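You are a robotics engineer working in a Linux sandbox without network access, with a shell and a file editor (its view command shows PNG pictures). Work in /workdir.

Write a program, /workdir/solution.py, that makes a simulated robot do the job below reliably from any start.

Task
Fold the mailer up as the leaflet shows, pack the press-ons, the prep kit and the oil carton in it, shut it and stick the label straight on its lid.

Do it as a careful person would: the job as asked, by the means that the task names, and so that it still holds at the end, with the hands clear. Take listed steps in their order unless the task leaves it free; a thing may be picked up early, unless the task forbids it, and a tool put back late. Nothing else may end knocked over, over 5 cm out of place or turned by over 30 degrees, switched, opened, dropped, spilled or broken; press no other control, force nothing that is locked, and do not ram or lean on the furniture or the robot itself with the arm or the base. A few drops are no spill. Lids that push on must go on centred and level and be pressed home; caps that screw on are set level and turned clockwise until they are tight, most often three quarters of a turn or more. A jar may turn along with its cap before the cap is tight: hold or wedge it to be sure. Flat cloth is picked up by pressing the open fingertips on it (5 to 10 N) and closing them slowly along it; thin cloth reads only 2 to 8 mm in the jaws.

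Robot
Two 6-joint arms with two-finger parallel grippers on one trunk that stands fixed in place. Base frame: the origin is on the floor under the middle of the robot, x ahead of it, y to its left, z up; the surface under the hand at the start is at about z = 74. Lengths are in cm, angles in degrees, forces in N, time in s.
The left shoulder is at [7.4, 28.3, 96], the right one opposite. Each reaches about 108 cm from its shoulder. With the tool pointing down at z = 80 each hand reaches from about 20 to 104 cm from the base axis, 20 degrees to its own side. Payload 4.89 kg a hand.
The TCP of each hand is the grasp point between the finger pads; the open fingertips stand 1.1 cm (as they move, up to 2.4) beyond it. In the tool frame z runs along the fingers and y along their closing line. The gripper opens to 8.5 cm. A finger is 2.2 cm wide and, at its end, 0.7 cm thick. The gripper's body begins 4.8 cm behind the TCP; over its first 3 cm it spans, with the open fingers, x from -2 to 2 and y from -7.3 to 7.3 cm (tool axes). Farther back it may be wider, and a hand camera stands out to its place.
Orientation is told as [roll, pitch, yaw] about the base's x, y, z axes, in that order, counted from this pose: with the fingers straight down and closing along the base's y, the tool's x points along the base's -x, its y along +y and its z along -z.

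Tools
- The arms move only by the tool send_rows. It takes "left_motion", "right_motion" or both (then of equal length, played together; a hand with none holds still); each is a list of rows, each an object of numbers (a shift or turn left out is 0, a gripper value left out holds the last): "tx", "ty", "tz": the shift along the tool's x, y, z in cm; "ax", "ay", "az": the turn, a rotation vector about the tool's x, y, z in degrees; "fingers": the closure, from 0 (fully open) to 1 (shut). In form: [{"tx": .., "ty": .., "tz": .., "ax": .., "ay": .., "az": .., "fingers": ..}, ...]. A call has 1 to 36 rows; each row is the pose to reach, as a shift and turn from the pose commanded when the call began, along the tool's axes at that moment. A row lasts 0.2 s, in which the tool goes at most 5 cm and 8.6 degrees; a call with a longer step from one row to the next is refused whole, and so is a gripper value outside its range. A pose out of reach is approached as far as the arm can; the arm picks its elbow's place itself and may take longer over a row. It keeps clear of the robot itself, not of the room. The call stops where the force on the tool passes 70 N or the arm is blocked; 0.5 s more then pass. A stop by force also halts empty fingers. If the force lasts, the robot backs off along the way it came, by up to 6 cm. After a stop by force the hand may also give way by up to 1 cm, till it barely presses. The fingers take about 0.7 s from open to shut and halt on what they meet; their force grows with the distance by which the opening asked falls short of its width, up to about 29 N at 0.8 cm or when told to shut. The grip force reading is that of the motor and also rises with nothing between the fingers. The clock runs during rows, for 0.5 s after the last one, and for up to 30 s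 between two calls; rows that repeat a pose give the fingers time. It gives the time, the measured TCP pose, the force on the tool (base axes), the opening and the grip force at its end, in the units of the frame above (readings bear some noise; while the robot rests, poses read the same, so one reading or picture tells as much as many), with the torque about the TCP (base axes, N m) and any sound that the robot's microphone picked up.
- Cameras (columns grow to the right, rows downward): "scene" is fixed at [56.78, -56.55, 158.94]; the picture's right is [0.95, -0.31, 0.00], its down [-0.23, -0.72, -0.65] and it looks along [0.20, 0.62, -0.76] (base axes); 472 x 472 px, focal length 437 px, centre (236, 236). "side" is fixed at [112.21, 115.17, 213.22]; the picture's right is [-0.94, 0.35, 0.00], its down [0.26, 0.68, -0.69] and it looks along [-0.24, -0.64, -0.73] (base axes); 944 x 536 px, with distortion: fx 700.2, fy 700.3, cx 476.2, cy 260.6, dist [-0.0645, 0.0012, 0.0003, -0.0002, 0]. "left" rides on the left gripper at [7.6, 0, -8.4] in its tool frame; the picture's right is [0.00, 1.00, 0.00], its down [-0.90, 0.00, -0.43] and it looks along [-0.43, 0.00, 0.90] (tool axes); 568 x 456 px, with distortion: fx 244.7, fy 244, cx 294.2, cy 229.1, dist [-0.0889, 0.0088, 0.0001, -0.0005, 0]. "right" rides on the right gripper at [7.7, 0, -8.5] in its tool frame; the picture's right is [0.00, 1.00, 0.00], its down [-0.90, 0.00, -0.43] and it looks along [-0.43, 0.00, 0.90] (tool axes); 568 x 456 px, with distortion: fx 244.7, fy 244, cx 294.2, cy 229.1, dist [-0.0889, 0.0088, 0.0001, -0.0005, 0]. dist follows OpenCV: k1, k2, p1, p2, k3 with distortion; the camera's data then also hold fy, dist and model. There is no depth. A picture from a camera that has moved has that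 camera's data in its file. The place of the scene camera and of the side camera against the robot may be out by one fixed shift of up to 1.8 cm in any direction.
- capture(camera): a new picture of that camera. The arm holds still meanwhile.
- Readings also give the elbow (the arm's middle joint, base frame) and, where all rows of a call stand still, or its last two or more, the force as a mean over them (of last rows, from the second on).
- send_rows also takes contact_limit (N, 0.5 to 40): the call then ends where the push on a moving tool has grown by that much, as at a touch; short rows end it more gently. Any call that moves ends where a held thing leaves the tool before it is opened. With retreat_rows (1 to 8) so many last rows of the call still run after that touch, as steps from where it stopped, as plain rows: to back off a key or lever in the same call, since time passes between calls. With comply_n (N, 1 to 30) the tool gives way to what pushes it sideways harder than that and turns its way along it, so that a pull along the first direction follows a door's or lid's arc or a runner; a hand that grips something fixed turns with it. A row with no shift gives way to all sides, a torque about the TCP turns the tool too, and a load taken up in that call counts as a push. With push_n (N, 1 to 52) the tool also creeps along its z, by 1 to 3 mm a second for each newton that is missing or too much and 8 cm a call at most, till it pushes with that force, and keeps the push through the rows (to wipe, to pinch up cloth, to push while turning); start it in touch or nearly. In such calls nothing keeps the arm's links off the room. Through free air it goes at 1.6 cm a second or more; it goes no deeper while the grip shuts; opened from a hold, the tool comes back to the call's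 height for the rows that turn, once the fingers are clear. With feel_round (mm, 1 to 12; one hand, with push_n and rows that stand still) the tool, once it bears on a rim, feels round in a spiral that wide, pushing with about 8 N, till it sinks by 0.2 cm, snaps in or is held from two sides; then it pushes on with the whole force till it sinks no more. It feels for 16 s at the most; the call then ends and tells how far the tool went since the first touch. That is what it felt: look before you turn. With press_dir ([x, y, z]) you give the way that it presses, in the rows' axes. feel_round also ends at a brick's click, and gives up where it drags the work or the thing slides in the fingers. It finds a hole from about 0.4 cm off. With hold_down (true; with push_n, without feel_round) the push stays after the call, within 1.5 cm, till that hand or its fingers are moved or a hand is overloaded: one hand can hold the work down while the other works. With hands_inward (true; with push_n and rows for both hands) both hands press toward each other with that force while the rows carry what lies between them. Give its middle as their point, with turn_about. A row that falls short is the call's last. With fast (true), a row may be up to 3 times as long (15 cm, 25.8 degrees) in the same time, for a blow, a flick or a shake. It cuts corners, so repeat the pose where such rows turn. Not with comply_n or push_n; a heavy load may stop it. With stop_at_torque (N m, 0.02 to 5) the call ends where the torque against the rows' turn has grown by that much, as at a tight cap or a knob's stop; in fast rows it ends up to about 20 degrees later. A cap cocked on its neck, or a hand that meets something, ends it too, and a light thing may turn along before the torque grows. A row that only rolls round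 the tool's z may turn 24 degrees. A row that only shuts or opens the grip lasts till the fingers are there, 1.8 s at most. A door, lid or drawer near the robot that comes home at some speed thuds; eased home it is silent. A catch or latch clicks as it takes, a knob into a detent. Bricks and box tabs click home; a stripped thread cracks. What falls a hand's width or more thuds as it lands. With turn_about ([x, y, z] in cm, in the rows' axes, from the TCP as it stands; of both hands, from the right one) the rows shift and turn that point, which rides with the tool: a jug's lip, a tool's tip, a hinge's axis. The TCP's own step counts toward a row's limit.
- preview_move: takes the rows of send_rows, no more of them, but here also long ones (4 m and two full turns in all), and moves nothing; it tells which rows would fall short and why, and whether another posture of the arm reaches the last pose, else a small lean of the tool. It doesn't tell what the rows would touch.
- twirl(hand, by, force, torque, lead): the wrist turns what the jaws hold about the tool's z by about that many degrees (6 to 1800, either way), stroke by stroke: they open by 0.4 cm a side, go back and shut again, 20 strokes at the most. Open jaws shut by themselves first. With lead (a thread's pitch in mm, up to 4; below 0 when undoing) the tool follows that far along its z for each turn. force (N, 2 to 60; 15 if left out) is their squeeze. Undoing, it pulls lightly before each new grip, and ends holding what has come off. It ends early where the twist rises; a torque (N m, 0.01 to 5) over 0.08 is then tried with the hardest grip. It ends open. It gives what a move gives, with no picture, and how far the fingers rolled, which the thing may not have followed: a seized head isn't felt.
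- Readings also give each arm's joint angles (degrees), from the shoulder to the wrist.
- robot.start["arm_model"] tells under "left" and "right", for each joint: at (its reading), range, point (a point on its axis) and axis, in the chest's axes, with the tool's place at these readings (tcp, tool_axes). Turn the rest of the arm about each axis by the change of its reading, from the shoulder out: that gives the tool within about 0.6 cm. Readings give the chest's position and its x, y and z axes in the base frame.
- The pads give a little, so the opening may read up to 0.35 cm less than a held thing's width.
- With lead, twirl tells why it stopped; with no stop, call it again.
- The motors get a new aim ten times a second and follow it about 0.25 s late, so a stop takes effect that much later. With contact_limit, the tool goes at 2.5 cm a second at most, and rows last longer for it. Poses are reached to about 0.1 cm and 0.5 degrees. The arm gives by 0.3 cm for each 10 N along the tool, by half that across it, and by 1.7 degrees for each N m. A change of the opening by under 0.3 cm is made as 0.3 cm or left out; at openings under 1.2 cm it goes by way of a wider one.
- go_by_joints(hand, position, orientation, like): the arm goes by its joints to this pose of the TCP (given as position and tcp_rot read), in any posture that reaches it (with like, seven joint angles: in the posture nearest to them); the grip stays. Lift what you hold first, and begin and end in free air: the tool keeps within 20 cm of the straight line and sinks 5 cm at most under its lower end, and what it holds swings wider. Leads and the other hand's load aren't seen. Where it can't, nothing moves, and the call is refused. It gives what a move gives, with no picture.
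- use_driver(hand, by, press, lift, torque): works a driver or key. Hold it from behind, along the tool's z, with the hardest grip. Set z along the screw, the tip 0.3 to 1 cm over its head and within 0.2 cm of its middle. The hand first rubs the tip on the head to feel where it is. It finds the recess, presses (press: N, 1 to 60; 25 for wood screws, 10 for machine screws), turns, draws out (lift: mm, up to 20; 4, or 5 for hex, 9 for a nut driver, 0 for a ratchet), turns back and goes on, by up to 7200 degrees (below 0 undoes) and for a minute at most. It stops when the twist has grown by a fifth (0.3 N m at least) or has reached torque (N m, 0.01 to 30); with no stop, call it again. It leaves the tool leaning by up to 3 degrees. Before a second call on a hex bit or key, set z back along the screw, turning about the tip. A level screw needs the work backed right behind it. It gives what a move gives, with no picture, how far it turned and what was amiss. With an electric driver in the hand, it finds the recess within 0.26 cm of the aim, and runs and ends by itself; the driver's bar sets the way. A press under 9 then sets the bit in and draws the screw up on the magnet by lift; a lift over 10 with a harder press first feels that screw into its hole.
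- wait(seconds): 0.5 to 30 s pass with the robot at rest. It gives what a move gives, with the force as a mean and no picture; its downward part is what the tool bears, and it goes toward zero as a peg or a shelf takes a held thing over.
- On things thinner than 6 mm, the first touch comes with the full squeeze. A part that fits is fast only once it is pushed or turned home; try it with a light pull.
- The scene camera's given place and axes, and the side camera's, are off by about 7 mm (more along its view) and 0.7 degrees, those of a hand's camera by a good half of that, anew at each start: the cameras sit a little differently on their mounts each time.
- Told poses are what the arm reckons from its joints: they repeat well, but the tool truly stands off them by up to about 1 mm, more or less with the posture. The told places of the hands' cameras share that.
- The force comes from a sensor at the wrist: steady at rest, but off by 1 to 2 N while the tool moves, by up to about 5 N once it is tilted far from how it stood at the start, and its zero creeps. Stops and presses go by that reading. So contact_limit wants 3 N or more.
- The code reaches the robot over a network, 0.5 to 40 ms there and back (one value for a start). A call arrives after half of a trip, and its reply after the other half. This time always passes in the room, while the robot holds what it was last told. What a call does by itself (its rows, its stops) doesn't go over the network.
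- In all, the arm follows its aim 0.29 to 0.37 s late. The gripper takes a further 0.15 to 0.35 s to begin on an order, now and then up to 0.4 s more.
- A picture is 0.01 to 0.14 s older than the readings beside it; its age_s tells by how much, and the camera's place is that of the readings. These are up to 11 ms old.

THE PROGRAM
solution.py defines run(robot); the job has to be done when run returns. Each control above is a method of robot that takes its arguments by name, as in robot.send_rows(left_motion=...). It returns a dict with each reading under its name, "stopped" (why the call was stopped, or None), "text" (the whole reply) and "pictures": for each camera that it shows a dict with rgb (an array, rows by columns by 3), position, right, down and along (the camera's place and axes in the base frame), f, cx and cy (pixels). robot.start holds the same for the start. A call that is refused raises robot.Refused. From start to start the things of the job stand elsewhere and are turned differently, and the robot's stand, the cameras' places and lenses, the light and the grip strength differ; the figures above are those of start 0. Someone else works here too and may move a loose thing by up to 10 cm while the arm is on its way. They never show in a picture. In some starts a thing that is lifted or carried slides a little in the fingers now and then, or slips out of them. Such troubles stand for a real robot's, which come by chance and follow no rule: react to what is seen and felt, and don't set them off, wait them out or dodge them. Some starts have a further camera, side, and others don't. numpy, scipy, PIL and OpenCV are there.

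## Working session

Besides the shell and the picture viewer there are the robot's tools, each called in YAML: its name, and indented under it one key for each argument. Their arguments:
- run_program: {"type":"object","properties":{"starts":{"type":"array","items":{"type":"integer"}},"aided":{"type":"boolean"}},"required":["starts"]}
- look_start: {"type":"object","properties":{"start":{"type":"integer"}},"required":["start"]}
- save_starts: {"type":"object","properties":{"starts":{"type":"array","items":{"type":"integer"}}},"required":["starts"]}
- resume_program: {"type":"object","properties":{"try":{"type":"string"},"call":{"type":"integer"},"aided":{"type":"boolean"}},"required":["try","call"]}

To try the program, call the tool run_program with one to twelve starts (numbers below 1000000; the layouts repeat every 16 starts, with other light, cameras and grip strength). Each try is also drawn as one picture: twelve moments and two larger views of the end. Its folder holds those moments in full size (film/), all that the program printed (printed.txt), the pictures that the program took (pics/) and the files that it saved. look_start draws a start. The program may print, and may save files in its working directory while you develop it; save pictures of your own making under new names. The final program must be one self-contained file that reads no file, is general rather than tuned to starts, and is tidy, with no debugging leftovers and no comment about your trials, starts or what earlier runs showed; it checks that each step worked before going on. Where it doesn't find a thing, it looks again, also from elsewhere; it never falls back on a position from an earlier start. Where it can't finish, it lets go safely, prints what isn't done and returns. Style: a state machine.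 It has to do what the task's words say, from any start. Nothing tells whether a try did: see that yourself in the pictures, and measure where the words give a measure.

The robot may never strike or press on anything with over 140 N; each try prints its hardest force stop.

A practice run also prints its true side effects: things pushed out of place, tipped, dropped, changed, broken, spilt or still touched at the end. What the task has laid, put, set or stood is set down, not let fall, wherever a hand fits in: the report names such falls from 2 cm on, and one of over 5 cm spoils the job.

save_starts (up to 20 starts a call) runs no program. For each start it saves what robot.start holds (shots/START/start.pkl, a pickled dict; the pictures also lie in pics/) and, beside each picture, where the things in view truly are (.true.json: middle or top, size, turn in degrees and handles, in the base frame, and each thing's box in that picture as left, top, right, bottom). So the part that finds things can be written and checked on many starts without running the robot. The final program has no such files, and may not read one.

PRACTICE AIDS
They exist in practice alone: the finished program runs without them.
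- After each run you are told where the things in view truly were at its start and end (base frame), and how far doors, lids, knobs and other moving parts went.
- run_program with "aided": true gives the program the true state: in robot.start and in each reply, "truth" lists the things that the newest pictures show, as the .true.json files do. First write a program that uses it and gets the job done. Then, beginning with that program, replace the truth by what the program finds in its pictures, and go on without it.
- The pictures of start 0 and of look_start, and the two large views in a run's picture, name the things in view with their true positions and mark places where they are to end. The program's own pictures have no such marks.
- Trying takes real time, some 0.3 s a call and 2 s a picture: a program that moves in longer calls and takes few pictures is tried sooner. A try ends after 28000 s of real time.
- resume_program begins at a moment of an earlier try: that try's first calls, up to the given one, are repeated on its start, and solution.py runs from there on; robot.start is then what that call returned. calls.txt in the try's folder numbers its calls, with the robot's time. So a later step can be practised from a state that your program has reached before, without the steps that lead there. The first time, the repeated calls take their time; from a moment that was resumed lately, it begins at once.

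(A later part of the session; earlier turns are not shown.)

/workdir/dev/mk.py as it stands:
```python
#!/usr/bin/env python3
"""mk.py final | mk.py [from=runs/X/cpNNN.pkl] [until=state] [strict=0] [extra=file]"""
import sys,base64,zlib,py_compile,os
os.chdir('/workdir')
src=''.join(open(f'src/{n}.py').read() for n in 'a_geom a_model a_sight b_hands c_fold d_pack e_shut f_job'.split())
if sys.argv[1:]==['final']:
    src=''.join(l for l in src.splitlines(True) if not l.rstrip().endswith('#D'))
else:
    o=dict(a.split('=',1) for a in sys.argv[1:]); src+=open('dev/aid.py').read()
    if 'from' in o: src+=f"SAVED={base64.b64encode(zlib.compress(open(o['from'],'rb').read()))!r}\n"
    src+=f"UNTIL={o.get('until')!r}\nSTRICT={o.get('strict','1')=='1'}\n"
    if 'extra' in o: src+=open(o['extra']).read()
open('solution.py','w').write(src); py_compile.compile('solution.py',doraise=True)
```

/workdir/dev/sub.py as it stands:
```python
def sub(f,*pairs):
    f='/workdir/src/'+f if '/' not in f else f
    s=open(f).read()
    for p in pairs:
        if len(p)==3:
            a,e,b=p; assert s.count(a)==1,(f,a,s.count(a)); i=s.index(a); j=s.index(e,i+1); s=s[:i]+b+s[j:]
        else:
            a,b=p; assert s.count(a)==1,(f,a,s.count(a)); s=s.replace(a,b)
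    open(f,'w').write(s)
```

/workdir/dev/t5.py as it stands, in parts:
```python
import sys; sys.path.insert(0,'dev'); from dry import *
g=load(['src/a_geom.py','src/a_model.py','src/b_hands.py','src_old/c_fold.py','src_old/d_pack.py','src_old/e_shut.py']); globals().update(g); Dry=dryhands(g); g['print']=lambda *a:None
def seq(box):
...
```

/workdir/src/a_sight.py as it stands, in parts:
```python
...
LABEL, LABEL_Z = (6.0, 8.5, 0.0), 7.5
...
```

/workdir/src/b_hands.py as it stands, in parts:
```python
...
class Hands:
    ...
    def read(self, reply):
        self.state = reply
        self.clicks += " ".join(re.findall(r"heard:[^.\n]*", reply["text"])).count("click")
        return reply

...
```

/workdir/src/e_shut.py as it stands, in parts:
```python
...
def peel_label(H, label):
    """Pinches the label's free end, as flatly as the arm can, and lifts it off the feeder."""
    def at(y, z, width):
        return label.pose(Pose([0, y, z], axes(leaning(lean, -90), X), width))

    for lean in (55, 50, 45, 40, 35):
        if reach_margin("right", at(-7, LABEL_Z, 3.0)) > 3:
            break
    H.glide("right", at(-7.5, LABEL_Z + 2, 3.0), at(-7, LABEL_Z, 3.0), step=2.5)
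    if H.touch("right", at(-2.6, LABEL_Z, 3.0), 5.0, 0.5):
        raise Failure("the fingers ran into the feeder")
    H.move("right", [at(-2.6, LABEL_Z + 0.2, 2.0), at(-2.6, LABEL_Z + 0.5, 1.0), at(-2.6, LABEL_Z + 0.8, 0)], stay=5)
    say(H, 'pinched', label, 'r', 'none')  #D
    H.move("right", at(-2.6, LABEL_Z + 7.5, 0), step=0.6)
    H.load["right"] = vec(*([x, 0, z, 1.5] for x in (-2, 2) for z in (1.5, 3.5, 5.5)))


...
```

```bash
cd /workdir; cat src/a_sight.py
```

```text
# ---------------------------------------------------------------- seeing

# colours as the logarithms of red over green and of blue over green
GREY, WOOD, PINK = vec(0.02, -0.10), vec(0.27, -0.42), vec(0.33, 0.02)
CELL = 0.5
GRID = np.stack(np.meshgrid(np.arange(15, 135, CELL), np.arange(-90, 90, CELL), indexing="ij"), -1)


def ramp(values, low, high):
    return np.clip((values - low) / (high - low), 0, 1).astype(np.float32)


def sample(image, pixels):
    pixels = pixels.astype(np.float32)
    return cv2.remap(image, pixels[..., 0], pixels[..., 1], cv2.INTER_LINEAR)


def sort_colours(rgb, clear):
    """For each kind of surface, how much each pixel looks like it, with the table as the white balance."""
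    rgb = cv2.GaussianBlur(rgb.astype(np.float32), (0, 0), 0.7) + 3
    tone, light = np.log(rgb[..., ::2] / rgb[..., 1:2]), rgb.mean(2)
    table = WOOD
    for radius in (0.22, 0.14, 0.1):
        near = clear & (np.linalg.norm(tone - table, axis=2) < radius) & (light > 25)
        table = np.median(tone[near], axis=0) if near.sum() > 3000 else table
    light = light / np.median(light[near] if near.sum() > 3000 else light[clear])
    shares = (tone - table + WOOD - GREY) @ np.linalg.inv([WOOD - GREY, PINK - GREY])
    woody, pinky = shares[..., 0], shares[..., 1]
    yellow = ramp(woody, 1.3, 2.2) * ramp(-pinky, 0.2, 0.7)
    wood = ramp(woody, 0.25, 0.85) * (1 - yellow)
    red = ramp(pinky, 1.7, 2.3) * ramp(light, 0.2, 0.35)
    pink = ramp(pinky, 0.15, 0.8) * (1 - cv2.dilate(red, np.ones((5, 5))))
    thing = np.clip(1 - wood - pink, 0, 1)
    pink *= ramp(light / (cv2.dilate(light * pink, np.ones((5, 5))) + 1e-3), 0.3, 0.85)  # not the dark cut edges
    plain = thing * (1 - yellow) * (1 - red)
    return {"pink": pink, "wood": wood, "yellow": yellow, "red": red, "thing": thing,
            "white": plain * ramp(light, 0.55, 1.05), "black": plain * (1 - ramp(light, 0.5, 0.8))}


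class View:
    """A hand camera's picture, freed from its distortion, with its colours sorted."""

    def __init__(self, hand, picture, mounts):
        self.hand, self.mounts = hand, mounts
        self.told = np.array(picture["position"], float), np.c_[picture["right"], picture["down"], picture["along"]]
        f, (rows, columns) = picture["f"], picture["rgb"].shape[:2]
        lens = vec([f, 0, picture["cx"]], [0, picture.get("fy", f), picture["cy"]], [0, 0, 1])
        self.f, self.centre = f, vec(columns, rows) * 0.6
        ideal = vec([f, 0, self.centre[0]], [0, f, self.centre[1]], [0, 0, 1])
        u, v = cv2.initUndistortRectifyMap(lens, np.array(picture.get("dist", np.zeros(5))), None, ideal,
                                           (int(1.2 * columns), int(0.96 * rows)), cv2.CV_32FC1)
        fingers = v - lens[1, 2] > 0.09 * f + 0.5 * np.maximum(0, np.abs(u - lens[0, 2]) - 0.37 * f)
        clear = (u > 1) & (u < columns - 2) & (v > 1) & ~fingers
        self.clear = clear.astype(np.float32)
        self.paint = sort_colours(cv2.remap(picture["rgb"], u, v, cv2.INTER_CUBIC), clear)

    def place(self):
        """The camera's true place and axes: as told, corrected by how it sits on its mount."""
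        (position, R), mount = self.told, self.mounts[self.hand]
        return position + R @ mount[:3], R @ rot(mount[3:])

    def project(self, points):
        position, R = self.place()
        seen = (points - position) @ R
        return self.centre + self.f * seen[..., :2] / np.maximum(seen[..., 2:], 1.0)

    def silhouette(self, faces, shrink=1):
        mask = np.zeros((self.clear.shape[0] // shrink, self.clear.shape[1] // shrink), np.uint8)
        corners = np.round(16 * ((self.project(np.vstack(faces)) + 0.5) / shrink - 0.5)).astype(np.int32)
        for face in np.split(corners, np.cumsum([len(face) for face in faces])[:-1]):
            cv2.fillPoly(mask, [face], 1, shift=4)
        return mask


def top_view(views, paint, height):
    """How much each cell of a level plane over the table looks like this paint."""
    points = np.dstack([GRID, np.full(GRID.shape[:2], TABLE + height)])
    total, weights = 0.0, 1e-9
    for view in views:
        pixels, offset = view.project(points), view.place()[0] - points
        weight = sample(view.clear, pixels) * (offset[..., 2] / np.linalg.norm(offset, axis=2)) ** 4
        total, weights = total + weight * sample(view.paint[paint], pixels), weights + weight
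    return (total / weights).astype(np.float32)


def match(inside, around, outlines, yaws, allowed=True, rim=1.5):
    """Where a flat shape fits a top view best: `inside` is high on it and `around` low on a rim round it."""
    half = int((np.linalg.norm(np.vstack(outlines), axis=1).max() + rim) / CELL) + 2
    best = -np.inf, None
    for yaw in yaws:
        shape = np.zeros((2 * half + 1, 2 * half + 1), np.uint8)
        for outline in outlines:
            cells = np.asarray(outline) @ rot(yaw * Z)[:2, :2].T / CELL + half
            cv2.fillPoly(shape, [np.round(16 * cells[:, ::-1]).astype(np.int32)], 1, shift=4)
        ring = cv2.dilate(shape, np.ones((3, 3), np.uint8), iterations=int(rim / CELL)) - shape
        score = (cv2.filter2D(inside, -1, shape / shape.sum(), borderType=cv2.BORDER_CONSTANT)
                 - cv2.filter2D(around, -1, ring / ring.sum(), borderType=cv2.BORDER_CONSTANT))
        cell = np.unravel_index(np.argmax(np.where(allowed, score, -1)), score.shape)
        if score[cell] > best[0]:
            best = float(score[cell]), Frame(*GRID[cell], yaw)
    return best


def overlap(views, paint, other):
    """A function that tells how well faces cover the pixels of `paint` and keep off those of `other`."""
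    shrink = 3
    gains = []
    for view in views:
        rows, columns = (n // shrink for n in view.clear.shape)
        gain = view.clear * (1.25 * view.paint[paint] - 0.75 * view.paint[other] - 0.25)
        gains.append(gain[:rows * shrink, :columns * shrink].reshape(rows, shrink, columns, shrink).mean((1, 3)))
    return lambda faces: sum(float((gain * view.silhouette(faces, shrink)).sum()) for view, gain in zip(views, gains))


def climb(score, values, steps, halvings=3):
    """Raises the score by trying steps along each value, then finer ones."""
    values, best = np.array(values, float), score(values)
    for moves in (np.diag(steps) / 2 ** i for i in range(halvings + 1)):
        better = True
        while better:
            better = False
            for move in np.vstack([moves, -moves]):
                while (tried := score(values + move)) > best:
                    values, best, better = values + move, tried, True
    return values, best


def find_edges(view, faces, paint, reach):
    """Follows the outline of the faces and looks across it for the paint's edge.

    Gives the outline's points as blends of the corners, their outward normals, the pixels where the
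    edge was found, and how many points were in view.
    """
    pixels, mask = view.project(np.vstack(faces)), view.silhouette(faces).astype(np.float32)
    ends = np.cumsum([len(face) for face in faces])
    following = np.arange(1, ends[-1] + 1)
    following[ends - 1] = np.r_[0, ends[:-1]]
    along = pixels[following] - pixels
    lengths = np.linalg.norm(along, axis=1)
    counts = np.minimum(lengths // 4, 40).astype(int)
    first = np.repeat(np.arange(len(pixels)), counts)
    share = np.concatenate([(np.arange(n) + 0.5) / max(n, 1) for n in counts])
    blends = np.zeros((len(first), len(pixels)))
    blends[np.arange(len(first)), first], blends[np.arange(len(first)), following[first]] = 1 - share, share
    at, normals = view.project(blends @ np.vstack(faces)), along[first, ::-1] * [1, -1] / lengths[first, None]
    offsets = np.arange(-reach - 3, reach + 3.1, 0.5)
    if not len(at):
        return blends, normals, at, 0
    sides = sample(mask, at[:, None] + vec(-2.5, 2.5)[:, None] * normals[:, None])
    normals *= np.where(sides[:, 0] > sides[:, 1], 1, -1)[:, None]
    lines = at[:, None] + offsets[:, None] * normals[:, None]
    outer = (np.abs(sides[:, 0] - sides[:, 1]) > 0.9) & (sample(view.clear, lines).min(1) > 0.9)
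    kernel = vec(0.5, 1, 1, 1, 1, 0.5, 0, -0.5, -1, -1, -1, -1, -0.5)[None] / 5
    drop = cv2.filter2D(sample(view.paint[paint], lines), -1, kernel, borderType=cv2.BORDER_REPLICATE)
    peak = np.argmax((drop * (1 - 0.4 * np.abs(offsets) / reach))[:, 6:-6], axis=1) + 6
    window = peak[:, None] + np.arange(-4, 5)
    drops = np.take_along_axis(drop, window, 1)
    weights = np.maximum(drops - 0.6 * drops.max(1, keepdims=True), 0) + 1e-9
    found = at + normals * ((weights * offsets[window]).sum(1) / weights.sum(1))[:, None]
    good = outer & (drops.max(1) > 0.35)
    return blends[good], normals[good], found[good], int(outer.sum())


def fit(views, shape, paint, values, spread, reaches=(8, 4, 2)):
    """Lays the outline of shape(values, eye) on the paint's edges in all views.

    Gives the values and the share of the outline that was found where it should be.
    """
    guess = values = np.array(values, float)
    for reach in reaches:
        edges = [find_edges(view, shape(values, view.place()[0]), paint, reach) for view in views]

        def misses(trial):
            parts = [((view.project(blends @ np.vstack(shape(trial, view.place()[0]))) - found) * normals).sum(1)
                     for view, (blends, normals, found, _) in zip(views, edges)]
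            return np.concatenate(parts)

        for _ in range(2):
            miss = misses(values)
            slopes = np.transpose([(misses(values + 0.01 * step) - miss) / 0.01 for step in np.diag(spread)])
            change = np.zeros(len(values))
            for _ in range(5):
                weights = 0.3 / (1 + ((miss + slopes @ change) / (0.25 * reach + 0.2)) ** 2)
                change = -np.linalg.solve(slopes.T * weights @ slopes + np.eye(len(values)),
                                          slopes.T * weights @ miss + (values - guess) / spread)
            values = values + change * spread
    return values, float((np.abs(misses(values)) < 1.5).sum() / max(20, sum(edge[3] for edge in edges)))


def block(frame, size, height=0.0):
    """The faces of a box whose underside lies at this height."""
    low = frame.point(np.c_[rectangle(size), np.full(4, height)])
    high = low + size[2] * Z
    return [high] + [np.array([low[i - 1], low[i], high[i], high[i - 1]]) for i in range(4)]


def board_faces(frame, folds, eye):
    """The mailer's panels by the faces that they turn to the eye."""
    faces = []
    for name, (R, shift) in fold(folds).items():
        middle, normal = frame.point(OUTLINES[name] @ R.T + shift), frame.R @ R[:, 2]
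        faces.append(middle + normal * BOARD / 2 * np.sign((eye - middle[0]) @ normal))
    return faces


# ---------------------------------------------------------------- finding things

GOODS = {"press-ons": (10.0, 5.2, 1.7), "prep kit": (8.5, 3.6, 1.6), "oil carton": (11.5, 2.0, 1.8)}
GOODS_PAINT = {"press-ons": "red", "prep kit": "white", "oil carton": "yellow"}
LABEL, LABEL_Z = (6.0, 8.5, 0.0), 7.5
FEEDER, FEEDER_BEHIND = (9.0, 9.5, 4.5), 2.75
LEAFLET_WIDTH, LEAFLET_TOP = 42.0, vec(0, 13.4, 26.5)


def rectangle(size):
    return oblong(-size[0] / 2, size[0] / 2, -size[1] / 2, size[1] / 2)


def find_table(views):
    """The table's near edge and its right and left ends, or None."""
    count, labels, stats, _ = cv2.connectedComponentsWithStats((top_view(views, "wood", 0) > 0.6).astype(np.uint8))
    if count < 2 or stats[1:, 4].max() * CELL ** 2 < 2500:
        return None
    top = labels == 1 + np.argmax(stats[1:, 4])
    near = np.percentile(GRID[np.argmax(top[:, top.any(0)], axis=0), 0, 0], 25)
    across = GRID[top & (GRID[..., 0] < near + 25)][:, 1]
    return float(near), float(np.percentile(across, 0.2)), float(np.percentile(across, 99.8))


def on_table(table, margin=0.0):
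    near, right, left = table
    return (GRID[..., 0] > near + margin) & (GRID[..., 1] > right + margin) & (GRID[..., 1] < left - margin)


def within(frame, radius):
    return np.linalg.norm(GRID - frame.origin[:2], axis=2) < radius


def find_blank(views):
    pink = top_view(views, "pink", BOARD)
    score, frame = match(pink, pink, [outline[:, :2] for outline in OUTLINES.values()], range(0, 360, 6))
    return frame if score > 0.55 else None


def filled(plan, cells):
    """A top view with the gaps closed that print leaves in a paint."""
    return cv2.morphologyEx(plan, cv2.MORPH_CLOSE, cv2.getStructuringElement(cv2.MORPH_ELLIPSE, (cells, cells)))


def calibrate(views, box, mounts):
    """Finds, from many views of the flat blank, how each camera sits on its mount. Gives the blank's frame, or None."""
    def shape(values, eye):
        mounts["left"], mounts["right"] = values[3:9], values[9:]
        return board_faces(Frame(*values[:3]), {}, eye)

    values, quality = fit(views, shape, "pink", np.r_[box.values, np.zeros(12)], vec(2, 2, 5, *[0.3] * 12), (12, 8, 4, 2, 2))
    shape(values if quality > 0.8 else np.zeros(15), Z)
    return Frame(*values[:3]) if quality > 0.8 else None


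def find_mailer(views, box, folds, creases, least=0.55):
    """The mailer's frame near `box` and the angles of the named creases, or None."""
    def shaped(values):
        return Frame(*values[:3]), {**folds, **dict(zip(creases, values[3:]))}

    def score(values):
        return covers(list(panels(*shaped(values)).values())) - 0.3 * np.abs(values[3:] - expected[3:]).sum()

    covers, expected = overlap(views, "pink", "wood"), vec(*box.values, *(folds.get(name, 0) for name in creases))
    values = expected.copy()
    for i in range(3, len(values)):
        values = max([values] + [np.r_[values[:i], angle, values[i + 1:]] for angle in range(0, 100, 15)], key=score)
    values, _ = climb(score, values, [2, 2, 4] + [10] * len(creases), 2)
    values, quality = fit(views, lambda v, eye: board_faces(*shaped(v), eye), "pink", values,
                          vec(1, 1, 3, *[8] * len(creases)), (8, 4, 2))
    LAST['quality'] = quality  #D
    return (Frame(*values[:3]), dict(zip(creases, values[3:]))) if quality > least else None


def search_mailer(views, folds, creases):
    """The same with no idea of where the mailer stands."""
    covers, pink = overlap(views, "pink", "wood"), cv2.blur(top_view(views, "pink", 3), (25, 25))
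    x, y = GRID[np.unravel_index(np.argmax(cv2.blur(pink, (15, 15))), pink.shape)]
    guesses = [climb(lambda v: covers(list(panels(Frame(*v), folds).values())), [x, y, yaw], [6, 6, 12], 2)
               for yaw in range(-180, 180, 45)]
    return find_mailer(views, Frame(*max(guesses, key=lambda guess: guess[1])[0]), folds, creases, 0.45)


def find_ear(views, box, folds, ear):
    """The angle at which the ear's upper cut edge, which is neither pink nor wood, is seen."""
    def edge_seen(angle):
        corners = panels(box, {**folds, ear: angle})[ear]
        points = np.vstack([np.linspace(corners[5], corners[4], 8)[3:], np.linspace(corners[4], corners[3], 8)[1:]])
        return sum(sample(mark, view.project(points)[None]).sum() for mark, view in zip(marks, views))

    marks = [np.clip(1 - view.paint["pink"] - view.paint["wood"], 0, 1) * view.clear for view in views]
    marks = [cv2.dilate(cv2.blur(mark, (3, 3)), np.ones((3, 3))) for mark in marks]
    return max(range(-40, 115, 5), key=edge_seen)


def leaflet_face(frame):
    foot = vec([-LEAFLET_WIDTH / 2, 0, 0], [LEAFLET_WIDTH / 2, 0, 0])
    return [frame.point(np.vstack([foot, foot[::-1] + LEAFLET_TOP]))]


def find_leaflet(views, table):
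    """A frame in the middle of the leaflet's foot, its y pointing back under the sheet, or None."""
    def score(values):
        x, y, yaw = values
        at_the_back = 35 < x - near < 65 and right + 25 < y < left - 25 and abs(yaw + 90) < 30
        return covers(leaflet_face(Frame(x, y, yaw))) if at_the_back else -np.inf

    (near, right, left), covers = table, overlap(views, "thing", "wood")
    guesses = [climb(score, [near + 50, y, -90], [2, 4, 4], 2) for y in np.linspace(right + 45, left - 45, 3)]
    values, quality = fit(views, lambda v, eye: leaflet_face(Frame(*v)), "thing", max(guesses, key=lambda g: g[1])[0],
                          vec(2, 2, 5), (12, 6, 3))
    LAST['quality'] = quality  #D
    return Frame(*values) if quality > 0.15 else None


def match_good(views, name, allowed, height=0.0):
    """How well and where one of the goods is seen best, lying at this height."""
    top = height + GOODS[name][2]
    own = ramp(cv2.blur(top_view(views, GOODS_PAINT[name], top), (9, 9)), 0.01, 0.08)
    looks = top_view(views, "thing", top) * (0.3 + 0.7 * own)
    return match(looks, looks, [rectangle(GOODS[name])], range(0, 180, 6), allowed)


def find_good(views, name, allowed):
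    """Where one of the goods lies on the table, or None."""
    score, frame = match_good(views, name, allowed)
    if score < 0.45:
        return None
    values, quality = fit(views, lambda v, eye: block(Frame(*v), GOODS[name]), "thing", frame.values,
                          vec(1, 1, 8), (5, 3, 2))
    return Frame(*values) if quality > 0.35 else None


def find_label(views, allowed):
    """The label on its feeder, its y pointing from the free end to the feeder's post, or None."""
    white = filled(top_view(views, "white", LABEL_Z), 3)
    feeder = cv2.blur(top_view(views, "black", FEEDER[2] / 2), (25, 25)) > 0.03
    score, frame = match(white, white, [rectangle(LABEL)], range(0, 180, 6), allowed & feeder, rim=1.0)
    if score < 0.5:
        return None
    covers = overlap(views, "thing", "wood")
    frame = max(frame, frame.shifted(0, 0, 180), key=lambda label: covers(block(label.shifted(0, FEEDER_BEHIND), FEEDER)))
    return fit_label(views, frame, LABEL_Z)


def fit_label(views, frame, height):
    values, quality = fit(views, lambda v, eye: block(Frame(*v), LABEL, height)[:1], "white", frame.values,
                          vec(1, 1, 8), (6, 3, 2))
    return Frame(*values) if quality > 0.35 else None


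def find_stuck_label(views, box, height):
    """The label on the shut lid, or None."""
    white = filled(top_view(views, "white", height), 3)
    score, frame = match(white, white, [rectangle(LABEL)], range(0, 180, 6), within(box, 9), rim=1.0)
    return fit_label(views, frame, height) if score > 0.4 else None
```

```bash
cd /workdir; python - <<'E'
exec(open('dev/sub.py').read())
sub('e_shut.py',('at(-7, LABEL_Z, 3.0)) > 3:','at(-7, LABEL_Z, 3.0)) > -0.5:'))
E
python dev/mk.py strict=0
```

```text
(no output)
```

run_program:
  starts: [46,39,42,44]
  aided: true

```text
start 46: the program ran to its end; ended at 1013 s after 447 calls; force stops 0; side effects: none; picture: runs/047_start46/film.png
truly, at the start (base frame, cm): mailer middle [71.0, -3.0, 74.1], turned 106.0 degrees; press-ons middle [47.7, 40.2, 74.8], turned -155.0 degrees; mailer inside top [70.7, -3.1, 74.3], turned 106.0 degrees; prep kit middle [51.3, 18.4, 74.8], turned -69.0 degrees; oil carton middle [67.3, 31.0, 74.9], turned 162.0 degrees; label middle [59.5, -28.1, 81.5], turned -111.0 degrees; label feeder middle [62.1, -29.1, 77.7], turned -111.0 degrees; mailer left back ear middle [65.5, -16.6, 74.1], turned to 0.0 degrees (shut 90.0, open 0.0); mailer left lid wing middle [56.4, -18.1, 74.1], turned to 0.0 degrees (shut 90.0, open 0.0); mailer left wall top middle [75.4, -18.5, 74.1], turned to 0.0 degrees (shut 90.0, open 0.0); mailer left inner wall middle [76.4, -21.9, 74.1], turned to 0.0 degrees (shut 90.0, open 0.0); mailer left outer wall middle [74.5, -15.1, 74.1], turned to -0.0 degrees (shut 90.0, open 0.0); mailer right inner wall middle [65.7, 16.0, 74.1], turned to 0.0 degrees (shut 90.0, open 0.0); mailer back wall middle [62.2, -5.4, 74.1], turned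 to -0.0 degrees (shut 90.0, open 0.0); mailer lid middle [53.6, -7.9, 74.1], turned to -0.0 degrees (shut 90.0, open 0.0); mailer right wall top middle [66.7, 12.6, 74.1], turned to 0.0 degrees (shut 90.0, open 0.0)
truly, at the end (base frame, cm): mailer middle [61.5, 16.9, 74.1], turned -90.0 degrees; press-ons middle [62.2, 19.9, 75.1], turned 180.0 degrees; mailer inside top [61.9, 16.9, 74.3], turned -90.0 degrees; prep kit middle [61.8, 13.3, 75.1], turned 0.0 degrees; oil carton middle [59.4, 16.9, 76.9], turned 90.0 degrees; label middle [61.5, 14.4, 80.6], turned -90.0 degrees; mailer left wall top middle [61.5, 25.9, 80.7], turned to 88.9 degrees (shut 90.0, open 0.0); mailer right wall top middle [61.5, 7.9, 80.6], turned to 93.9 degrees (shut 90.0, open 0.0); mailer left lid wing middle [61.6, 25.1, 78.0], turned to 90.5 degrees (shut 90.0, open 0.0); mailer right lid wing middle [61.7, 8.7, 78.0], turned to 89.9 degrees (shut 90.0, open 0.0); mailer left outer wall middle [61.5, 26.3, 77.4], turned to 89.6 degrees (shut 90.0, open 0.0); mailer left back ear middle [64.7, 25.9, 77.2], turned to 89.5 degrees (shut 90.0, open 0.0); mailer right outer wall middle [61.5, 7.6, 77.4], turned to 89.6 degrees (shut 90.0, open 0.0); mailer right back ear middle [64.8, 7.9, 77.2], turned to 89.5 degrees (shut 90.0, open 0.0); mailer left inner wall middle [61.5, 25.6, 77.5], turned to 90.4 degrees (shut 90.0, open 0.0); mailer right inner wall middle [61.5, 8.3, 77.4], turned to 85.4 degrees (shut 90.0, open 0.0)
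truly, parts that move: mailer left back ear turns from 90 (shut) to 0 (open) degrees: 0 at the start, -42.1 to 150.5 on the way, 89.5 at the end; mailer left lid wing turns from 90 (shut) to 0 (open) degrees: 0 at the start, 0 to 155.1 on the way, 90.5 at the end; mailer left wall top turns from 90 (shut) to 0 (open) degrees: 0 at the start, -0.2 to 90.5 on the way, 88.9 at the end; mailer left inner wall turns from 90 (shut) to 0 (open) degrees: 0 at the start, 0 to 120.4 on the way, 90.4 at the end; mailer left outer wall turns from 90 (shut) to 0 (open) degrees: -0 at the start, -0.1 to 90.4 on the way, 89.6 at the end; mailer right inner wall turns from 90 (shut) to 0 (open) degrees: 0 at the start, 0 to 107.8 on the way, 85.4 at the end; mailer back wall turns from 90 (shut) to 0 (open) degrees: -0 at the start, -0 to 152.8 on the way, 90.8 at the end; mailer lid turns from 90 (shut) to 0 (open) degrees: -0 at the start, -0.5 to 91.5 on the way, 91.5 at the end
c385 shut: stopped in row 11 (right hand): the arm was blocked (forearm on something outside); the commanded pose is now the measured one
c447 The mailer is folded, packed, shut and labelled.

start 39: the program ran to its end; ended at 1004 s after 434 calls; force stops 0; side effects: none; picture: runs/047_start39/film.png
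truly, at the start (base frame, cm): mailer middle [73.3, -11.9, 74.1], turned -98.0 degrees; press-ons middle [81.4, 20.2, 74.8], turned -20.0 degrees; mailer inside top [73.7, -11.9, 74.3], turned -98.0 degrees; prep kit middle [84.7, 10.8, 74.8], turned -28.0 degrees; oil carton middle [96.9, 13.2, 74.9], turned -145.0 degrees; label middle [95.4, -34.5, 81.5], turned -62.0 degrees; mailer right inner wall middle [70.5, -31.4, 74.1], turned to 0.0 degrees (shut 90.0, open 0.0); mailer right wall top middle [71.0, -27.9, 74.1], turned to 0.0 degrees (shut 90.0, open 0.0); mailer right outer wall middle [71.5, -24.4, 74.1], turned to -0.0 degrees (shut 90.0, open 0.0); mailer right front ear middle [62.7, -22.1, 74.1], turned to -0.0 degrees (shut 90.0, open 0.0); mailer right back ear middle [80.6, -24.7, 74.1], turned to 0.0 degrees (shut 90.0, open 0.0); mailer front wall middle [64.3, -10.6, 74.1], turned to 0.0 degrees (shut 90.0, open 0.0); mailer left front ear middle [66.0, 0.9, 74.1], turned to -0.0 degrees (shut 90.0, open 0.0); mailer left inner wall middle [76.1, 7.6, 74.1], turned to 0.0 degrees (shut 90.0, open 0.0); mailer right lid wing middle [89.8, -25.0, 74.1], turned to 0.0 degrees (shut 90.0, open 0.0); mailer left wall top middle [75.6, 4.1, 74.1], turned to 0.0 degrees (shut 90.0, open 0.0)
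truly, at the end (base frame, cm): mailer middle [65.4, 0.6, 74.1], turned -90.0 degrees; press-ons middle [66.0, 3.5, 75.1], turned 0.0 degrees; mailer inside top [65.8, 0.6, 74.3], turned -90.0 degrees; prep kit middle [65.8, -3.1, 75.1], turned 0.0 degrees; oil carton middle [63.4, 0.6, 76.9], turned -90.0 degrees; label middle [65.6, -1.8, 80.6], turned -90.0 degrees; mailer right wall top middle [65.4, -8.4, 80.6], turned to 93.7 degrees (shut 90.0, open 0.0); mailer left wall top middle [65.4, 9.6, 80.6], turned to 91.9 degrees (shut 90.0, open 0.0); mailer right lid wing middle [65.5, -7.6, 78.0], turned to 90.6 degrees (shut 90.0, open 0.0); mailer left lid wing middle [65.5, 8.8, 78.0], turned to 90.4 degrees (shut 90.0, open 0.0); mailer right outer wall middle [65.4, -8.8, 77.4], turned to 89.6 degrees (shut 90.0, open 0.0); mailer right back ear middle [68.6, -8.4, 77.2], turned to 89.5 degrees (shut 90.0, open 0.0); mailer left back ear middle [68.6, 9.6, 77.2], turned to 89.5 degrees (shut 90.0, open 0.0); mailer left outer wall middle [65.4, 9.9, 77.4], turned to 89.6 degrees (shut 90.0, open 0.0); mailer right inner wall middle [65.4, -8.1, 77.4], turned to 85.6 degrees (shut 90.0, open 0.0); mailer left inner wall middle [65.4, 9.2, 77.4], turned to 87.5 degrees (shut 90.0, open 0.0)
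truly, parts that move: mailer right inner wall turns from 90 (shut) to 0 (open) degrees: 0 at the start, 0 to 108.1 on the way, 85.6 at the end; mailer right wall top turns from 90 (shut) to 0 (open) degrees: 0 at the start, -0.9 to 98.5 on the way, 93.7 at the end; mailer right outer wall turns from 90 (shut) to 0 (open) degrees: -0 at the start, -0.1 to 90.4 on the way, 89.6 at the end; mailer right front ear turns from 90 (shut) to 0 (open) degrees: -0 at the start, -0 to 155.5 on the way, 89.5 at the end; mailer right back ear turns from 90 (shut) to 0 (open) degrees: 0 at the start, -43.9 to 153.1 on the way, 89.5 at the end; mailer front wall turns from 90 (shut) to 0 (open) degrees: 0 at the start, 0 to 125.6 on the way, 89.4 at the end; mailer left front ear turns from 90 (shut) to 0 (open) degrees: -0 at the start, -0 to 156.8 on the way, 89.5 at the end; mailer left inner wall turns from 90 (shut) to 0 (open) degrees: 0 at the start, 0 to 122.2 on the way, 87.5 at the end
c159 ears: a left ear doesn't stay folded
c376 shut: the lid doesn't stay shut
c434 The mailer is folded, packed, shut and labelled.

start 42: the program ran to its end; ended at 916 s after 390 calls; force stops 0; side effects: none; picture: runs/047_start42/film.png
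truly, at the start (base frame, cm): mailer middle [59.6, -0.5, 74.1], turned -119.0 degrees; press-ons middle [60.0, 28.0, 74.8], turned 90.0 degrees; mailer inside top [60.0, -0.7, 74.3], turned -119.0 degrees; prep kit middle [80.7, 12.6, 74.8], turned 159.0 degrees; oil carton middle [76.0, 28.2, 74.9], turned -121.0 degrees; label middle [54.9, -35.3, 81.5], turned -103.0 degrees; label feeder middle [57.6, -35.9, 77.7], turned -103.0 degrees; mailer right inner wall middle [50.2, -17.8, 74.1], turned to 0.0 degrees (shut 90.0, open 0.0); mailer right back ear middle [62.0, -15.0, 74.1], turned to 0.0 degrees (shut 90.0, open 0.0); mailer right wall top middle [51.9, -14.7, 74.1], turned to 0.0 degrees (shut 90.0, open 0.0); mailer right outer wall middle [53.6, -11.6, 74.1], turned to -0.0 degrees (shut 90.0, open 0.0); mailer right lid wing middle [70.5, -18.5, 74.1], turned to 0.0 degrees (shut 90.0, open 0.0); mailer right front ear middle [46.1, -6.4, 74.1], turned to -0.0 degrees (shut 90.0, open 0.0); mailer left inner wall middle [69.0, 16.8, 74.1], turned to 0.0 degrees (shut 90.0, open 0.0); mailer back wall middle [67.7, -4.9, 74.1], turned to -0.0 degrees (shut 90.0, open 0.0); mailer lid middle [75.5, -9.2, 74.1], turned to -0.0 degrees (shut 90.0, open 0.0)
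truly, at the end (base frame, cm): mailer middle [58.4, 8.7, 74.1], turned -92.0 degrees; press-ons middle [59.2, 11.7, 75.1], turned 178.0 degrees; mailer inside top [58.8, 8.7, 74.3], turned -92.0 degrees; prep kit middle [58.7, 5.3, 75.1], turned 177.0 degrees; oil carton middle [56.3, 8.9, 76.9], turned 87.0 degrees; label middle [58.3, 6.4, 80.6], turned -93.0 degrees; mailer left wall top middle [58.8, 17.8, 80.7], turned to 89.3 degrees (shut 90.0, open 0.0); mailer right wall top middle [58.0, -0.3, 80.6], turned to 94.3 degrees (shut 90.0, open 0.0); mailer left lid wing middle [58.9, 16.9, 78.0], turned to 89.9 degrees (shut 90.0, open 0.0); mailer right lid wing middle [58.2, 0.6, 78.0], turned to 91.5 degrees (shut 90.0, open 0.0); mailer left outer wall middle [58.8, 18.1, 77.4], turned to 89.6 degrees (shut 90.0, open 0.0); mailer right back ear middle [61.2, -0.4, 77.2], turned to 89.5 degrees (shut 90.0, open 0.0); mailer left back ear middle [62.0, 17.6, 77.2], turned to 89.5 degrees (shut 90.0, open 0.0); mailer right outer wall middle [58.0, -0.6, 77.4], turned to 89.6 degrees (shut 90.0, open 0.0); mailer left inner wall middle [58.8, 17.4, 77.5], turned to 90.1 degrees (shut 90.0, open 0.0); mailer right inner wall middle [58.0, 0.1, 77.4], turned to 85.1 degrees (shut 90.0, open 0.0)
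truly, parts that move: mailer right inner wall turns from 90 (shut) to 0 (open) degrees: 0 at the start, 0 to 109.7 on the way, 85.1 at the end; mailer right back ear turns from 90 (shut) to 0 (open) degrees: 0 at the start, -44.2 to 155.5 on the way, 89.5 at the end; mailer right wall top turns from 90 (shut) to 0 (open) degrees: 0 at the start, -1 to 99.1 on the way, 94.3 at the end; mailer right outer wall turns from 90 (shut) to 0 (open) degrees: -0 at the start, -0 to 90.4 on the way, 89.6 at the end; mailer right lid wing turns from 90 (shut) to 0 (open) degrees: 0 at the start, 0 to 156.4 on the way, 91.5 at the end; mailer right front ear turns from 90 (shut) to 0 (open) degrees: -0 at the start, -0 to 154 on the way, 89.5 at the end; mailer left inner wall turns from 90 (shut) to 0 (open) degrees: 0 at the start, 0 to 120.8 on the way, 90.1 at the end; mailer back wall turns from 90 (shut) to 0 (open) degrees: -0 at the start, -0 to 152.2 on the way, 90.8 at the end
c390 The mailer is folded, packed, shut and labelled.

start 44: the program ran to its end; ended at 1119 s after 495 calls; force stops 1, the hardest at 70 N; side effects: none; picture: runs/047_start44/film.png
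truly, at the start (base frame, cm): mailer middle [56.6, -0.6, 74.1], turned 93.0 degrees; press-ons middle [44.9, 26.6, 74.8], turned 107.0 degrees; mailer inside top [56.2, -0.6, 74.3], turned 93.0 degrees; prep kit middle [53.8, 28.6, 74.8], turned -80.0 degrees; oil carton middle [73.5, 29.0, 74.9], turned 88.0 degrees; label middle [63.2, -35.2, 81.5], turned -125.0 degrees; mailer left outer wall middle [57.2, -13.2, 74.1], turned to -0.0 degrees (shut 90.0, open 0.0); mailer left wall top middle [57.4, -16.8, 74.1], turned to 0.0 degrees (shut 90.0, open 0.0); mailer left back ear middle [48.2, -12.7, 74.1], turned to 0.0 degrees (shut 90.0, open 0.0); mailer left inner wall middle [57.5, -20.3, 74.1], turned to 0.0 degrees (shut 90.0, open 0.0); mailer left front ear middle [66.2, -11.8, 74.1], turned to -0.0 degrees (shut 90.0, open 0.0); mailer left lid wing middle [38.9, -12.1, 74.1], turned to 0.0 degrees (shut 90.0, open 0.0); mailer back wall middle [47.5, -1.0, 74.1], turned to -0.0 degrees (shut 90.0, open 0.0); mailer right inner wall middle [55.7, 19.1, 74.1], turned to 0.0 degrees (shut 90.0, open 0.0); mailer right wall top middle [55.9, 15.5, 74.1], turned to 0.0 degrees (shut 90.0, open 0.0); mailer front wall middle [65.7, -0.2, 74.1], turned to 0.0 degrees (shut 90.0, open 0.0)
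truly, at the end (base frame, cm): mailer middle [61.1, 9.9, 74.1], turned -91.0 degrees; press-ons middle [61.7, 12.8, 75.1], turned -180.0 degrees; mailer inside top [61.5, 9.9, 74.3], turned -91.0 degrees; prep kit middle [61.4, 6.4, 75.1], turned 0.0 degrees; oil carton middle [58.8, 9.8, 76.9], turned -90.0 degrees; label middle [61.1, 7.5, 80.6], turned -91.0 degrees; mailer right wall top middle [61.0, 0.9, 80.6], turned to 94.6 degrees (shut 90.0, open 0.0); mailer left wall top middle [61.2, 18.9, 80.7], turned to 90.4 degrees (shut 90.0, open 0.0); mailer right lid wing middle [61.1, 1.8, 78.0], turned to 91.8 degrees (shut 90.0, open 0.0); mailer right outer wall middle [61.0, 0.5, 77.4], turned to 89.6 degrees (shut 90.0, open 0.0); mailer left lid wing middle [61.3, 18.1, 78.0], turned to 90.0 degrees (shut 90.0, open 0.0); mailer right back ear middle [64.2, 0.8, 77.2], turned to 89.5 degrees (shut 90.0, open 0.0); mailer left outer wall middle [61.2, 19.2, 77.4], turned to 89.6 degrees (shut 90.0, open 0.0); mailer left back ear middle [64.4, 18.9, 77.2], turned to 89.5 degrees (shut 90.0, open 0.0); mailer right inner wall middle [61.0, 1.2, 77.4], turned to 84.8 degrees (shut 90.0, open 0.0); mailer left inner wall middle [61.2, 18.5, 77.4], turned to 89.0 degrees (shut 90.0, open 0.0)
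truly, parts that move: mailer left outer wall turns from 90 (shut) to 0 (open) degrees: -0 at the start, -0.1 to 90.6 on the way, 89.6 at the end; mailer left wall top turns from 90 (shut) to 0 (open) degrees: 0 at the start, -0.5 to 92 on the way, 90.4 at the end; mailer left back ear turns from 90 (shut) to 0 (open) degrees: 0 at the start, -40.6 to 148.7 on the way, 89.5 at the end; mailer left inner wall turns from 90 (shut) to 0 (open) degrees: 0 at the start, 0 to 120.6 on the way, 89 at the end; mailer left front ear turns from 90 (shut) to 0 (open) degrees: -0 at the start, -0 to 153 on the way, 89.5 at the end; mailer left lid wing turns from 90 (shut) to 0 (open) degrees: 0 at the start, 0 to 154.9 on the way, 90 at the end; mailer back wall turns from 90 (shut) to 0 (open) degrees: -0 at the start, -0.1 to 151.5 on the way, 90.8 at the end; mailer right inner wall turns from 90 (shut) to 0 (open) degrees: 0 at the start, 0 to 105.1 on the way, 84.8 at the end
c65 turn blank: stopped in row 4 (right hand): the force on the tool passed its limit at 70 N (the readings are from after the stop); the commanded pose is now the measured one
c336 pack: the fingers missed the press-ons
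c347 MOVED press-ons [43. 56. 90.] [42. 47. 90.]
c495 The mailer is folded, packed, shut and labelled.
```

View /workdir/runs/047_start42/film.png

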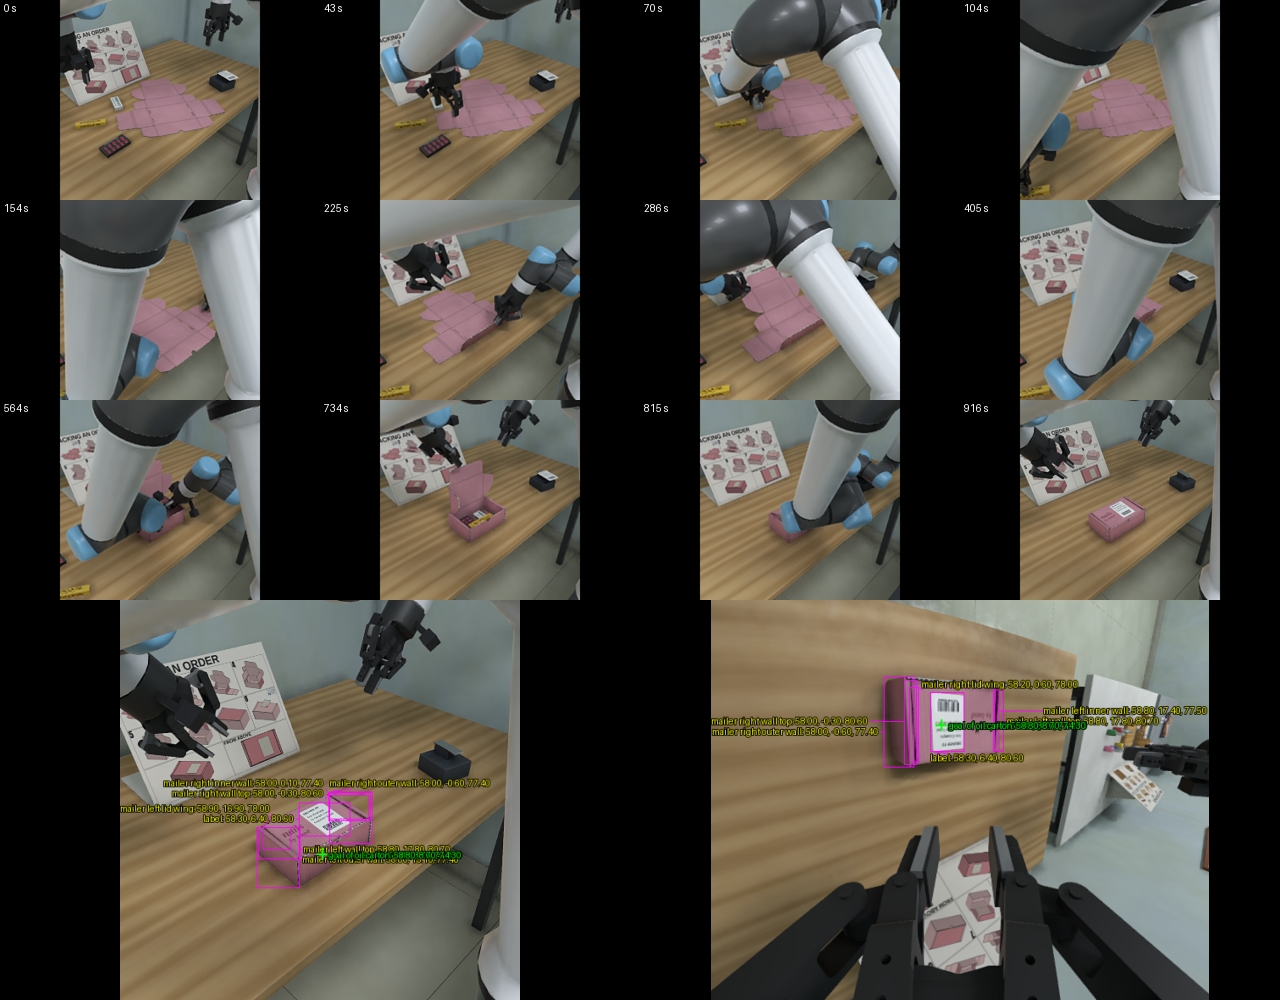

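```bash
cd /workdir; cut -c1-170 runs/047_start44/log.txt | grep -v 'edge up\|\[flap\|\[rise\|\[roll' | head -150
```

```text
== survey c0 t=0
 table [ 36. -64.  65.] bench [ 60.  10. -90.] box [57. -1. 93.] (-0.08,0.01,-0.4) (-0.14,0.05,0.4) (-0.12,-0.01,-0.5) (-0.20,-0.08,0.3) (-0.27,0.12,0.1) leaflet [ 90.   
== make room c22 t=38
  oil carton c24 [ 73.  29. -92.] (-0.06,0.05,0.1)
 [down -0.01] c31 L[72.5,50.0,74.4] F[0,0,1] w1.96 
  prep kit c35 [54. 29. 99.] (-0.13,-0.05,-0.5)
 [down -0.25] c42 L[52.5,48.0,74.5] F[0,0,2] w3.59 
  press-ons c46 [ 45.  27. -73.] (-0.14,0.09,0.5)
 [down -0.10] c53 L[42.5,55.9,74.7] F[0,0,1] w5.22 
 look c59 [56.5 -0.6 92.6] err(-0.07,0.03,-0.4) q0.93
== turn blank c59 t=111
   STOP 65 in row 4 (right hand): the force on the tool passed its limit at 70 N (the readings are from after the stop); the commanded pose is now the measured one
turn blank: stopped in row 4 (right hand): the force on the tool passed its limit at 70 N (the readings are from after the stop); the commanded pose is now the measured o
 [failed] c65 L[0.2,-9.1,0.7] F[0,1,2] w0.00 R[-19.4,-0.3,0.8] F[-1,-1,0] w0.00 off[0.3,-0.2]0 
== make room c72 t=132
 look c76 [56.6 -0.3 93.3] err(-0.07,0.05,0.3) q0.94
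 look c80 [56.6 -0.3 93.3] err(-0.07,0.03,0.3) q0.92
== turn blank c80 t=143
 [dragged 12/31 {'left': (0, -9), 'right': (-19.5, 0)}] c86 L[56.2,16.2,74.7] F[4,-2,11] w0.00 R[71.0,0.4,74.8] F[1,-5,11] w0.00 
 look c91 [ 54.3   8.6 133.3] err(-0.06,0.08,0.3) q0.93
 [dragged 13/24 {'left': (0, -9), 'right': (0, 18)}] c97 L[44.3,20.5,74.7] F[5,3,13] w0.00 R[55.3,-4.3,74.8] F[-4,-4,11] w0.00 
 look c102 [ 52.1  13.1 172.1] err(-0.19,0.14,0.1) q0.87
 [dragged 17/18 {'left': (-19.5, 0), 'right': (0, 26.5)}] c109 L[46.3,29.8,74.7] F[4,0,10] w0.00 R[70.8,7.8,74.8] F[0,-6,10] w0.00 
 look c114 [  43.9   14.2 -115.1] err(-0.14,0.02,-0.1) q0.91
 [dragged 5/8 {'left': (-19.5, 0), 'right': (12.5, 0)}] c120 L[45.4,30.2,74.7] F[3,3,11] w0.00 R[43.0,-1.7,74.8] F[-4,2,11] w0.00 
 look c125 [  44.2   11.8 -102.2] err(-0.13,-0.02,-0.2) q0.90
 [dragged 5/5 {'left': (0, 9), 'right': (19.5, 0)}] c131 L[53.2,10.0,74.7] F[0,-1,13] w0.00 R[46.1,-10.2,74.8] F[-5,2,11] w0.00 
 look c136 [ 44.5  11.3 -98.8] err(-0.13,0.04,0.2) q0.91
 [dragged 4/4 {'left': (0, 9), 'right': (19.5, 0)}] c142 L[53.3,10.1,74.7] F[3,1,13] w0.00 R[45.3,-10.0,74.8] F[-5,2,10] w0.00 
 look c147 [ 44.4  11.  -96.1] err(-0.11,0.06,-0.1) q0.93
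 [dragged 3/3 {'left': (0, 9), 'right': (19.5, 0)}] c153 L[53.2,10.1,74.7] F[4,0,11] w0.00 R[45.0,-9.9,74.8] F[-5,2,11] w0.00 
 look c158 [ 44.4  10.8 -94.8] err(-0.14,0.08,0.2) q0.94
== front wall c158 t=349
 [edge] c164 R[3.4,-12.6,-2.3] F[1,-1,0] w0.00 off[0.1,0.1]-0 fw=0
 [over] c171 R[3.5,-4.2,3.6] F[0,-3,3] w0.00 off[0.0,0.4]1 fw=126 lfe=0 rfe=0
 look c177 [ 44.6  10.8 -94.5] err(-0.07,0.10,-0.5) q0.94 front=72/73
== back wall c177 t=391
 look c187 [ 52.6   9.9 -90.4] err(-0.13,0.07,-0.4) q0.95 front=71/72 back=1/-0
 [pinned] c199 L[-5.6,25.4,1.3] F[-1,1,-1] w0.00 R[-2.0,0.0,0.4] F[3,-2,24] w0.00 off[0.5,0.0]-3 bw=7 fw=72 lid=5
 [stage2] c209 L[-5.9,-4.7,15.5] F[-1,1,0] w0.00 off[0.6,-0.1]-3 lid=7
 [overfold] c215 L[-6.0,2.2,3.2] F[3,7,18] w0.00 off[0.6,-0.3]-2 bw=152 lbe=-41 rbe=-42
 look c223 [ 52.2   9.4 -92.4] err(-0.09,0.10,-0.4) q0.87 front=71/72 back=89/88 lid=-0/1
== ears c223 t=517
 look c233 [ 60.    9.9 -90.5] err(-0.14,0.05,-0.5) q0.87 front=71/71 back=86/85
 look c255 [ 60.6   9.9 -88.9] err(-0.08,0.07,0.1) q0.88 front=72/73 back=76/75 left front ear=90/89 left back ear=90/86
 look c277 [ 61.3   9.9 -90.8] err(-0.11,0.06,0.2) q0.93 front=72/73 back=76/75 right front ear=90/91 right back ear=90/92
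== sides c277 t=651
 [closed] c292 L[-9.1,1.8,1.9] F[4,-2,0] w0.93 off[-0.0,0.2]-0 liw=121 low=90 lwt=59 row=0
 [press] c294 L[-8.9,1.7,1.2] F[4,-6,34] w1.70 off[0.1,0.2]-0 liw=106 low=90 lwt=70 row=0
 [closed] c298 L[-9.0,1.8,1.3] F[7,-2,11] w0.93 off[-0.0,0.3]-0 liw=110 low=90 lwt=71 row=0
   SOUND 300 heard: click, click
 [press] c300 L[-9.1,1.8,1.0] F[6,-3,34] w1.70 off[-0.0,0.2]-0 liw=88 low=90 lwt=92 row=0
 look c308 [ 61.2   9.9 -90.6] err(-0.29,0.10,0.4) q0.80 lid=-4/0
 [closed] c321 R[9.0,1.8,2.1] F[0,-1,3] w0.93 off[0.0,0.2]1 liw=88 low=90 lwt=91 riw=105 row=90 rwt=75
   SOUND 322 heard: click, click
 [press] c323 R[8.9,1.6,1.1] F[2,-5,35] w1.70 off[0.0,0.2]1 liw=88 low=90 lwt=91 riw=86 row=90 rwt=95
 look c331 [ 61.2   9.9 -90.4] err(-0.22,0.05,-0.4) q0.86 lid=-1/0
== pack c331 t=788
  press-ons c333 [43. 56. 90.] (-0.09,-0.15,-0.1)
pack: the fingers missed the press-ons
 [failed] c336 L[-45.7,-19.0,0.5] F[0,0,0] w4.14 R[16.4,4.2,28.0] F[-1,2,-1] w3.03 off[0.0,0.2]0 riw=85 rwt=95
== pack c341 t=801
 look c345 [ 61.2   9.9 -90.4] err(-0.21,0.04,-0.4) q0.84 lid=-1/0
MOVED press-ons [43. 56. 90.] [42. 47. 90.]
  press-ons c349 [42. 47. 90.] (-0.11,-0.09,0.3)
  press-ons held [-2.8  0.3 10.3] -90 9
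 [down -0.30] c359 L[61.7,12.8,75.2] F[-1,-1,1] w5.22 
 look c366 [ 61.4  10.  -90.6] err(-0.19,0.09,-0.6) q0.87 lid=-1/0
  score 0.56  press-ons lies [-2.8  1.   1.1] -89 0 [74.3, 76.0]
  prep kit c368 [52. 48. 99.] (-0.12,-0.07,-0.7)
  prep kit held [3.6 0.5 9.9] 90 8
 [down -0.12] c378 L[61.9,6.4,75.1] F[-1,0,2] w3.59 
 look c384 [ 61.4   9.9 -90.6] err(-0.18,0.04,-0.6) q0.86 lid=-1/0
  score 0.74  prep kit lies [3.5 0.5 1.1] 91 0 [74.3, 75.9]
  oil carton c386 [ 73.  50. -92.] (-0.01,0.03,0.2)
  oil carton held [ 0.2 -2.  11.4] 0 0
 [down 0.02] c396 L[59.5,9.8,76.4] F[0,0,1] w1.96 
 look c402 [ 61.5  10.  -90.5] err(-0.13,0.06,-0.5) q0.87 lid=-1/0
  score 0.55  oil carton lies [ 0.2 -2.   2.9] 1 1 [75.9, 77.9]
== wings c402 t=904
 look c418 [ 61.2   9.9 -90.6] err(-0.19,0.10,0.4) q0.87 lid=-1/-0 left wing=89/90
 look c434 [ 60.8   9.9 -90.4] err(-0.17,0.13,0.6) q0.89 lid=-1/-1 right wing=91/92
== shut c434 t=976
 [clamped] c449 L[-1.0,-3.4,8.9] F[1,-2,3] w4.00 off[0.0,0.2]0 lid=66 llw=90 rlw=92 tf=104
 [pressed] c451 L[-1.0,-6.5,5.4] F[0,-1,10] w6.62 off[0.0,0.2]0 lid=91 rlw=92 tf=88
 look c457 [ 60.9   9.9 -90.5] err(-0.09,0.05,-0.5) q0.80 lid=86/91 tuck=90/88
== take label c457 t=1039
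  label (-0.30,0.04,0.5) (array([45.12,  2.71,  7.5 ]), -34, 0, [81.4, 81.6]) None
 [pinched] c462 R[-0.0,-2.6,8.3] F[3,1,0] w0.04 off[-36.0,-27.1]35 
== stick label c463 t=1052
  label (0.70,-42.66,-34.5) (array([ 2.44,  1.32, 13.2 ]), 1, 41, [84.4, 89.9]) (array([-4.000e-02,  1.600e-01, -2.000e-02,  4.024e+01]), 0.7727272727272727)
== check c491 t=1111
 look c495 [ 61.   10.  -90.4] err(-0.08,0.06,0.6) q0.81 lid=85/92
  label (1.80,-42.66,-33.5) (array([2.46, 0.09, 6.6 ]), -1, 2, [80.4, 80.8]) None
  stuck (array([ 2.38, -0.01,  0.  ]), 0.15188606055437504)
The mailer is folded, packed, shut and labelled.
```

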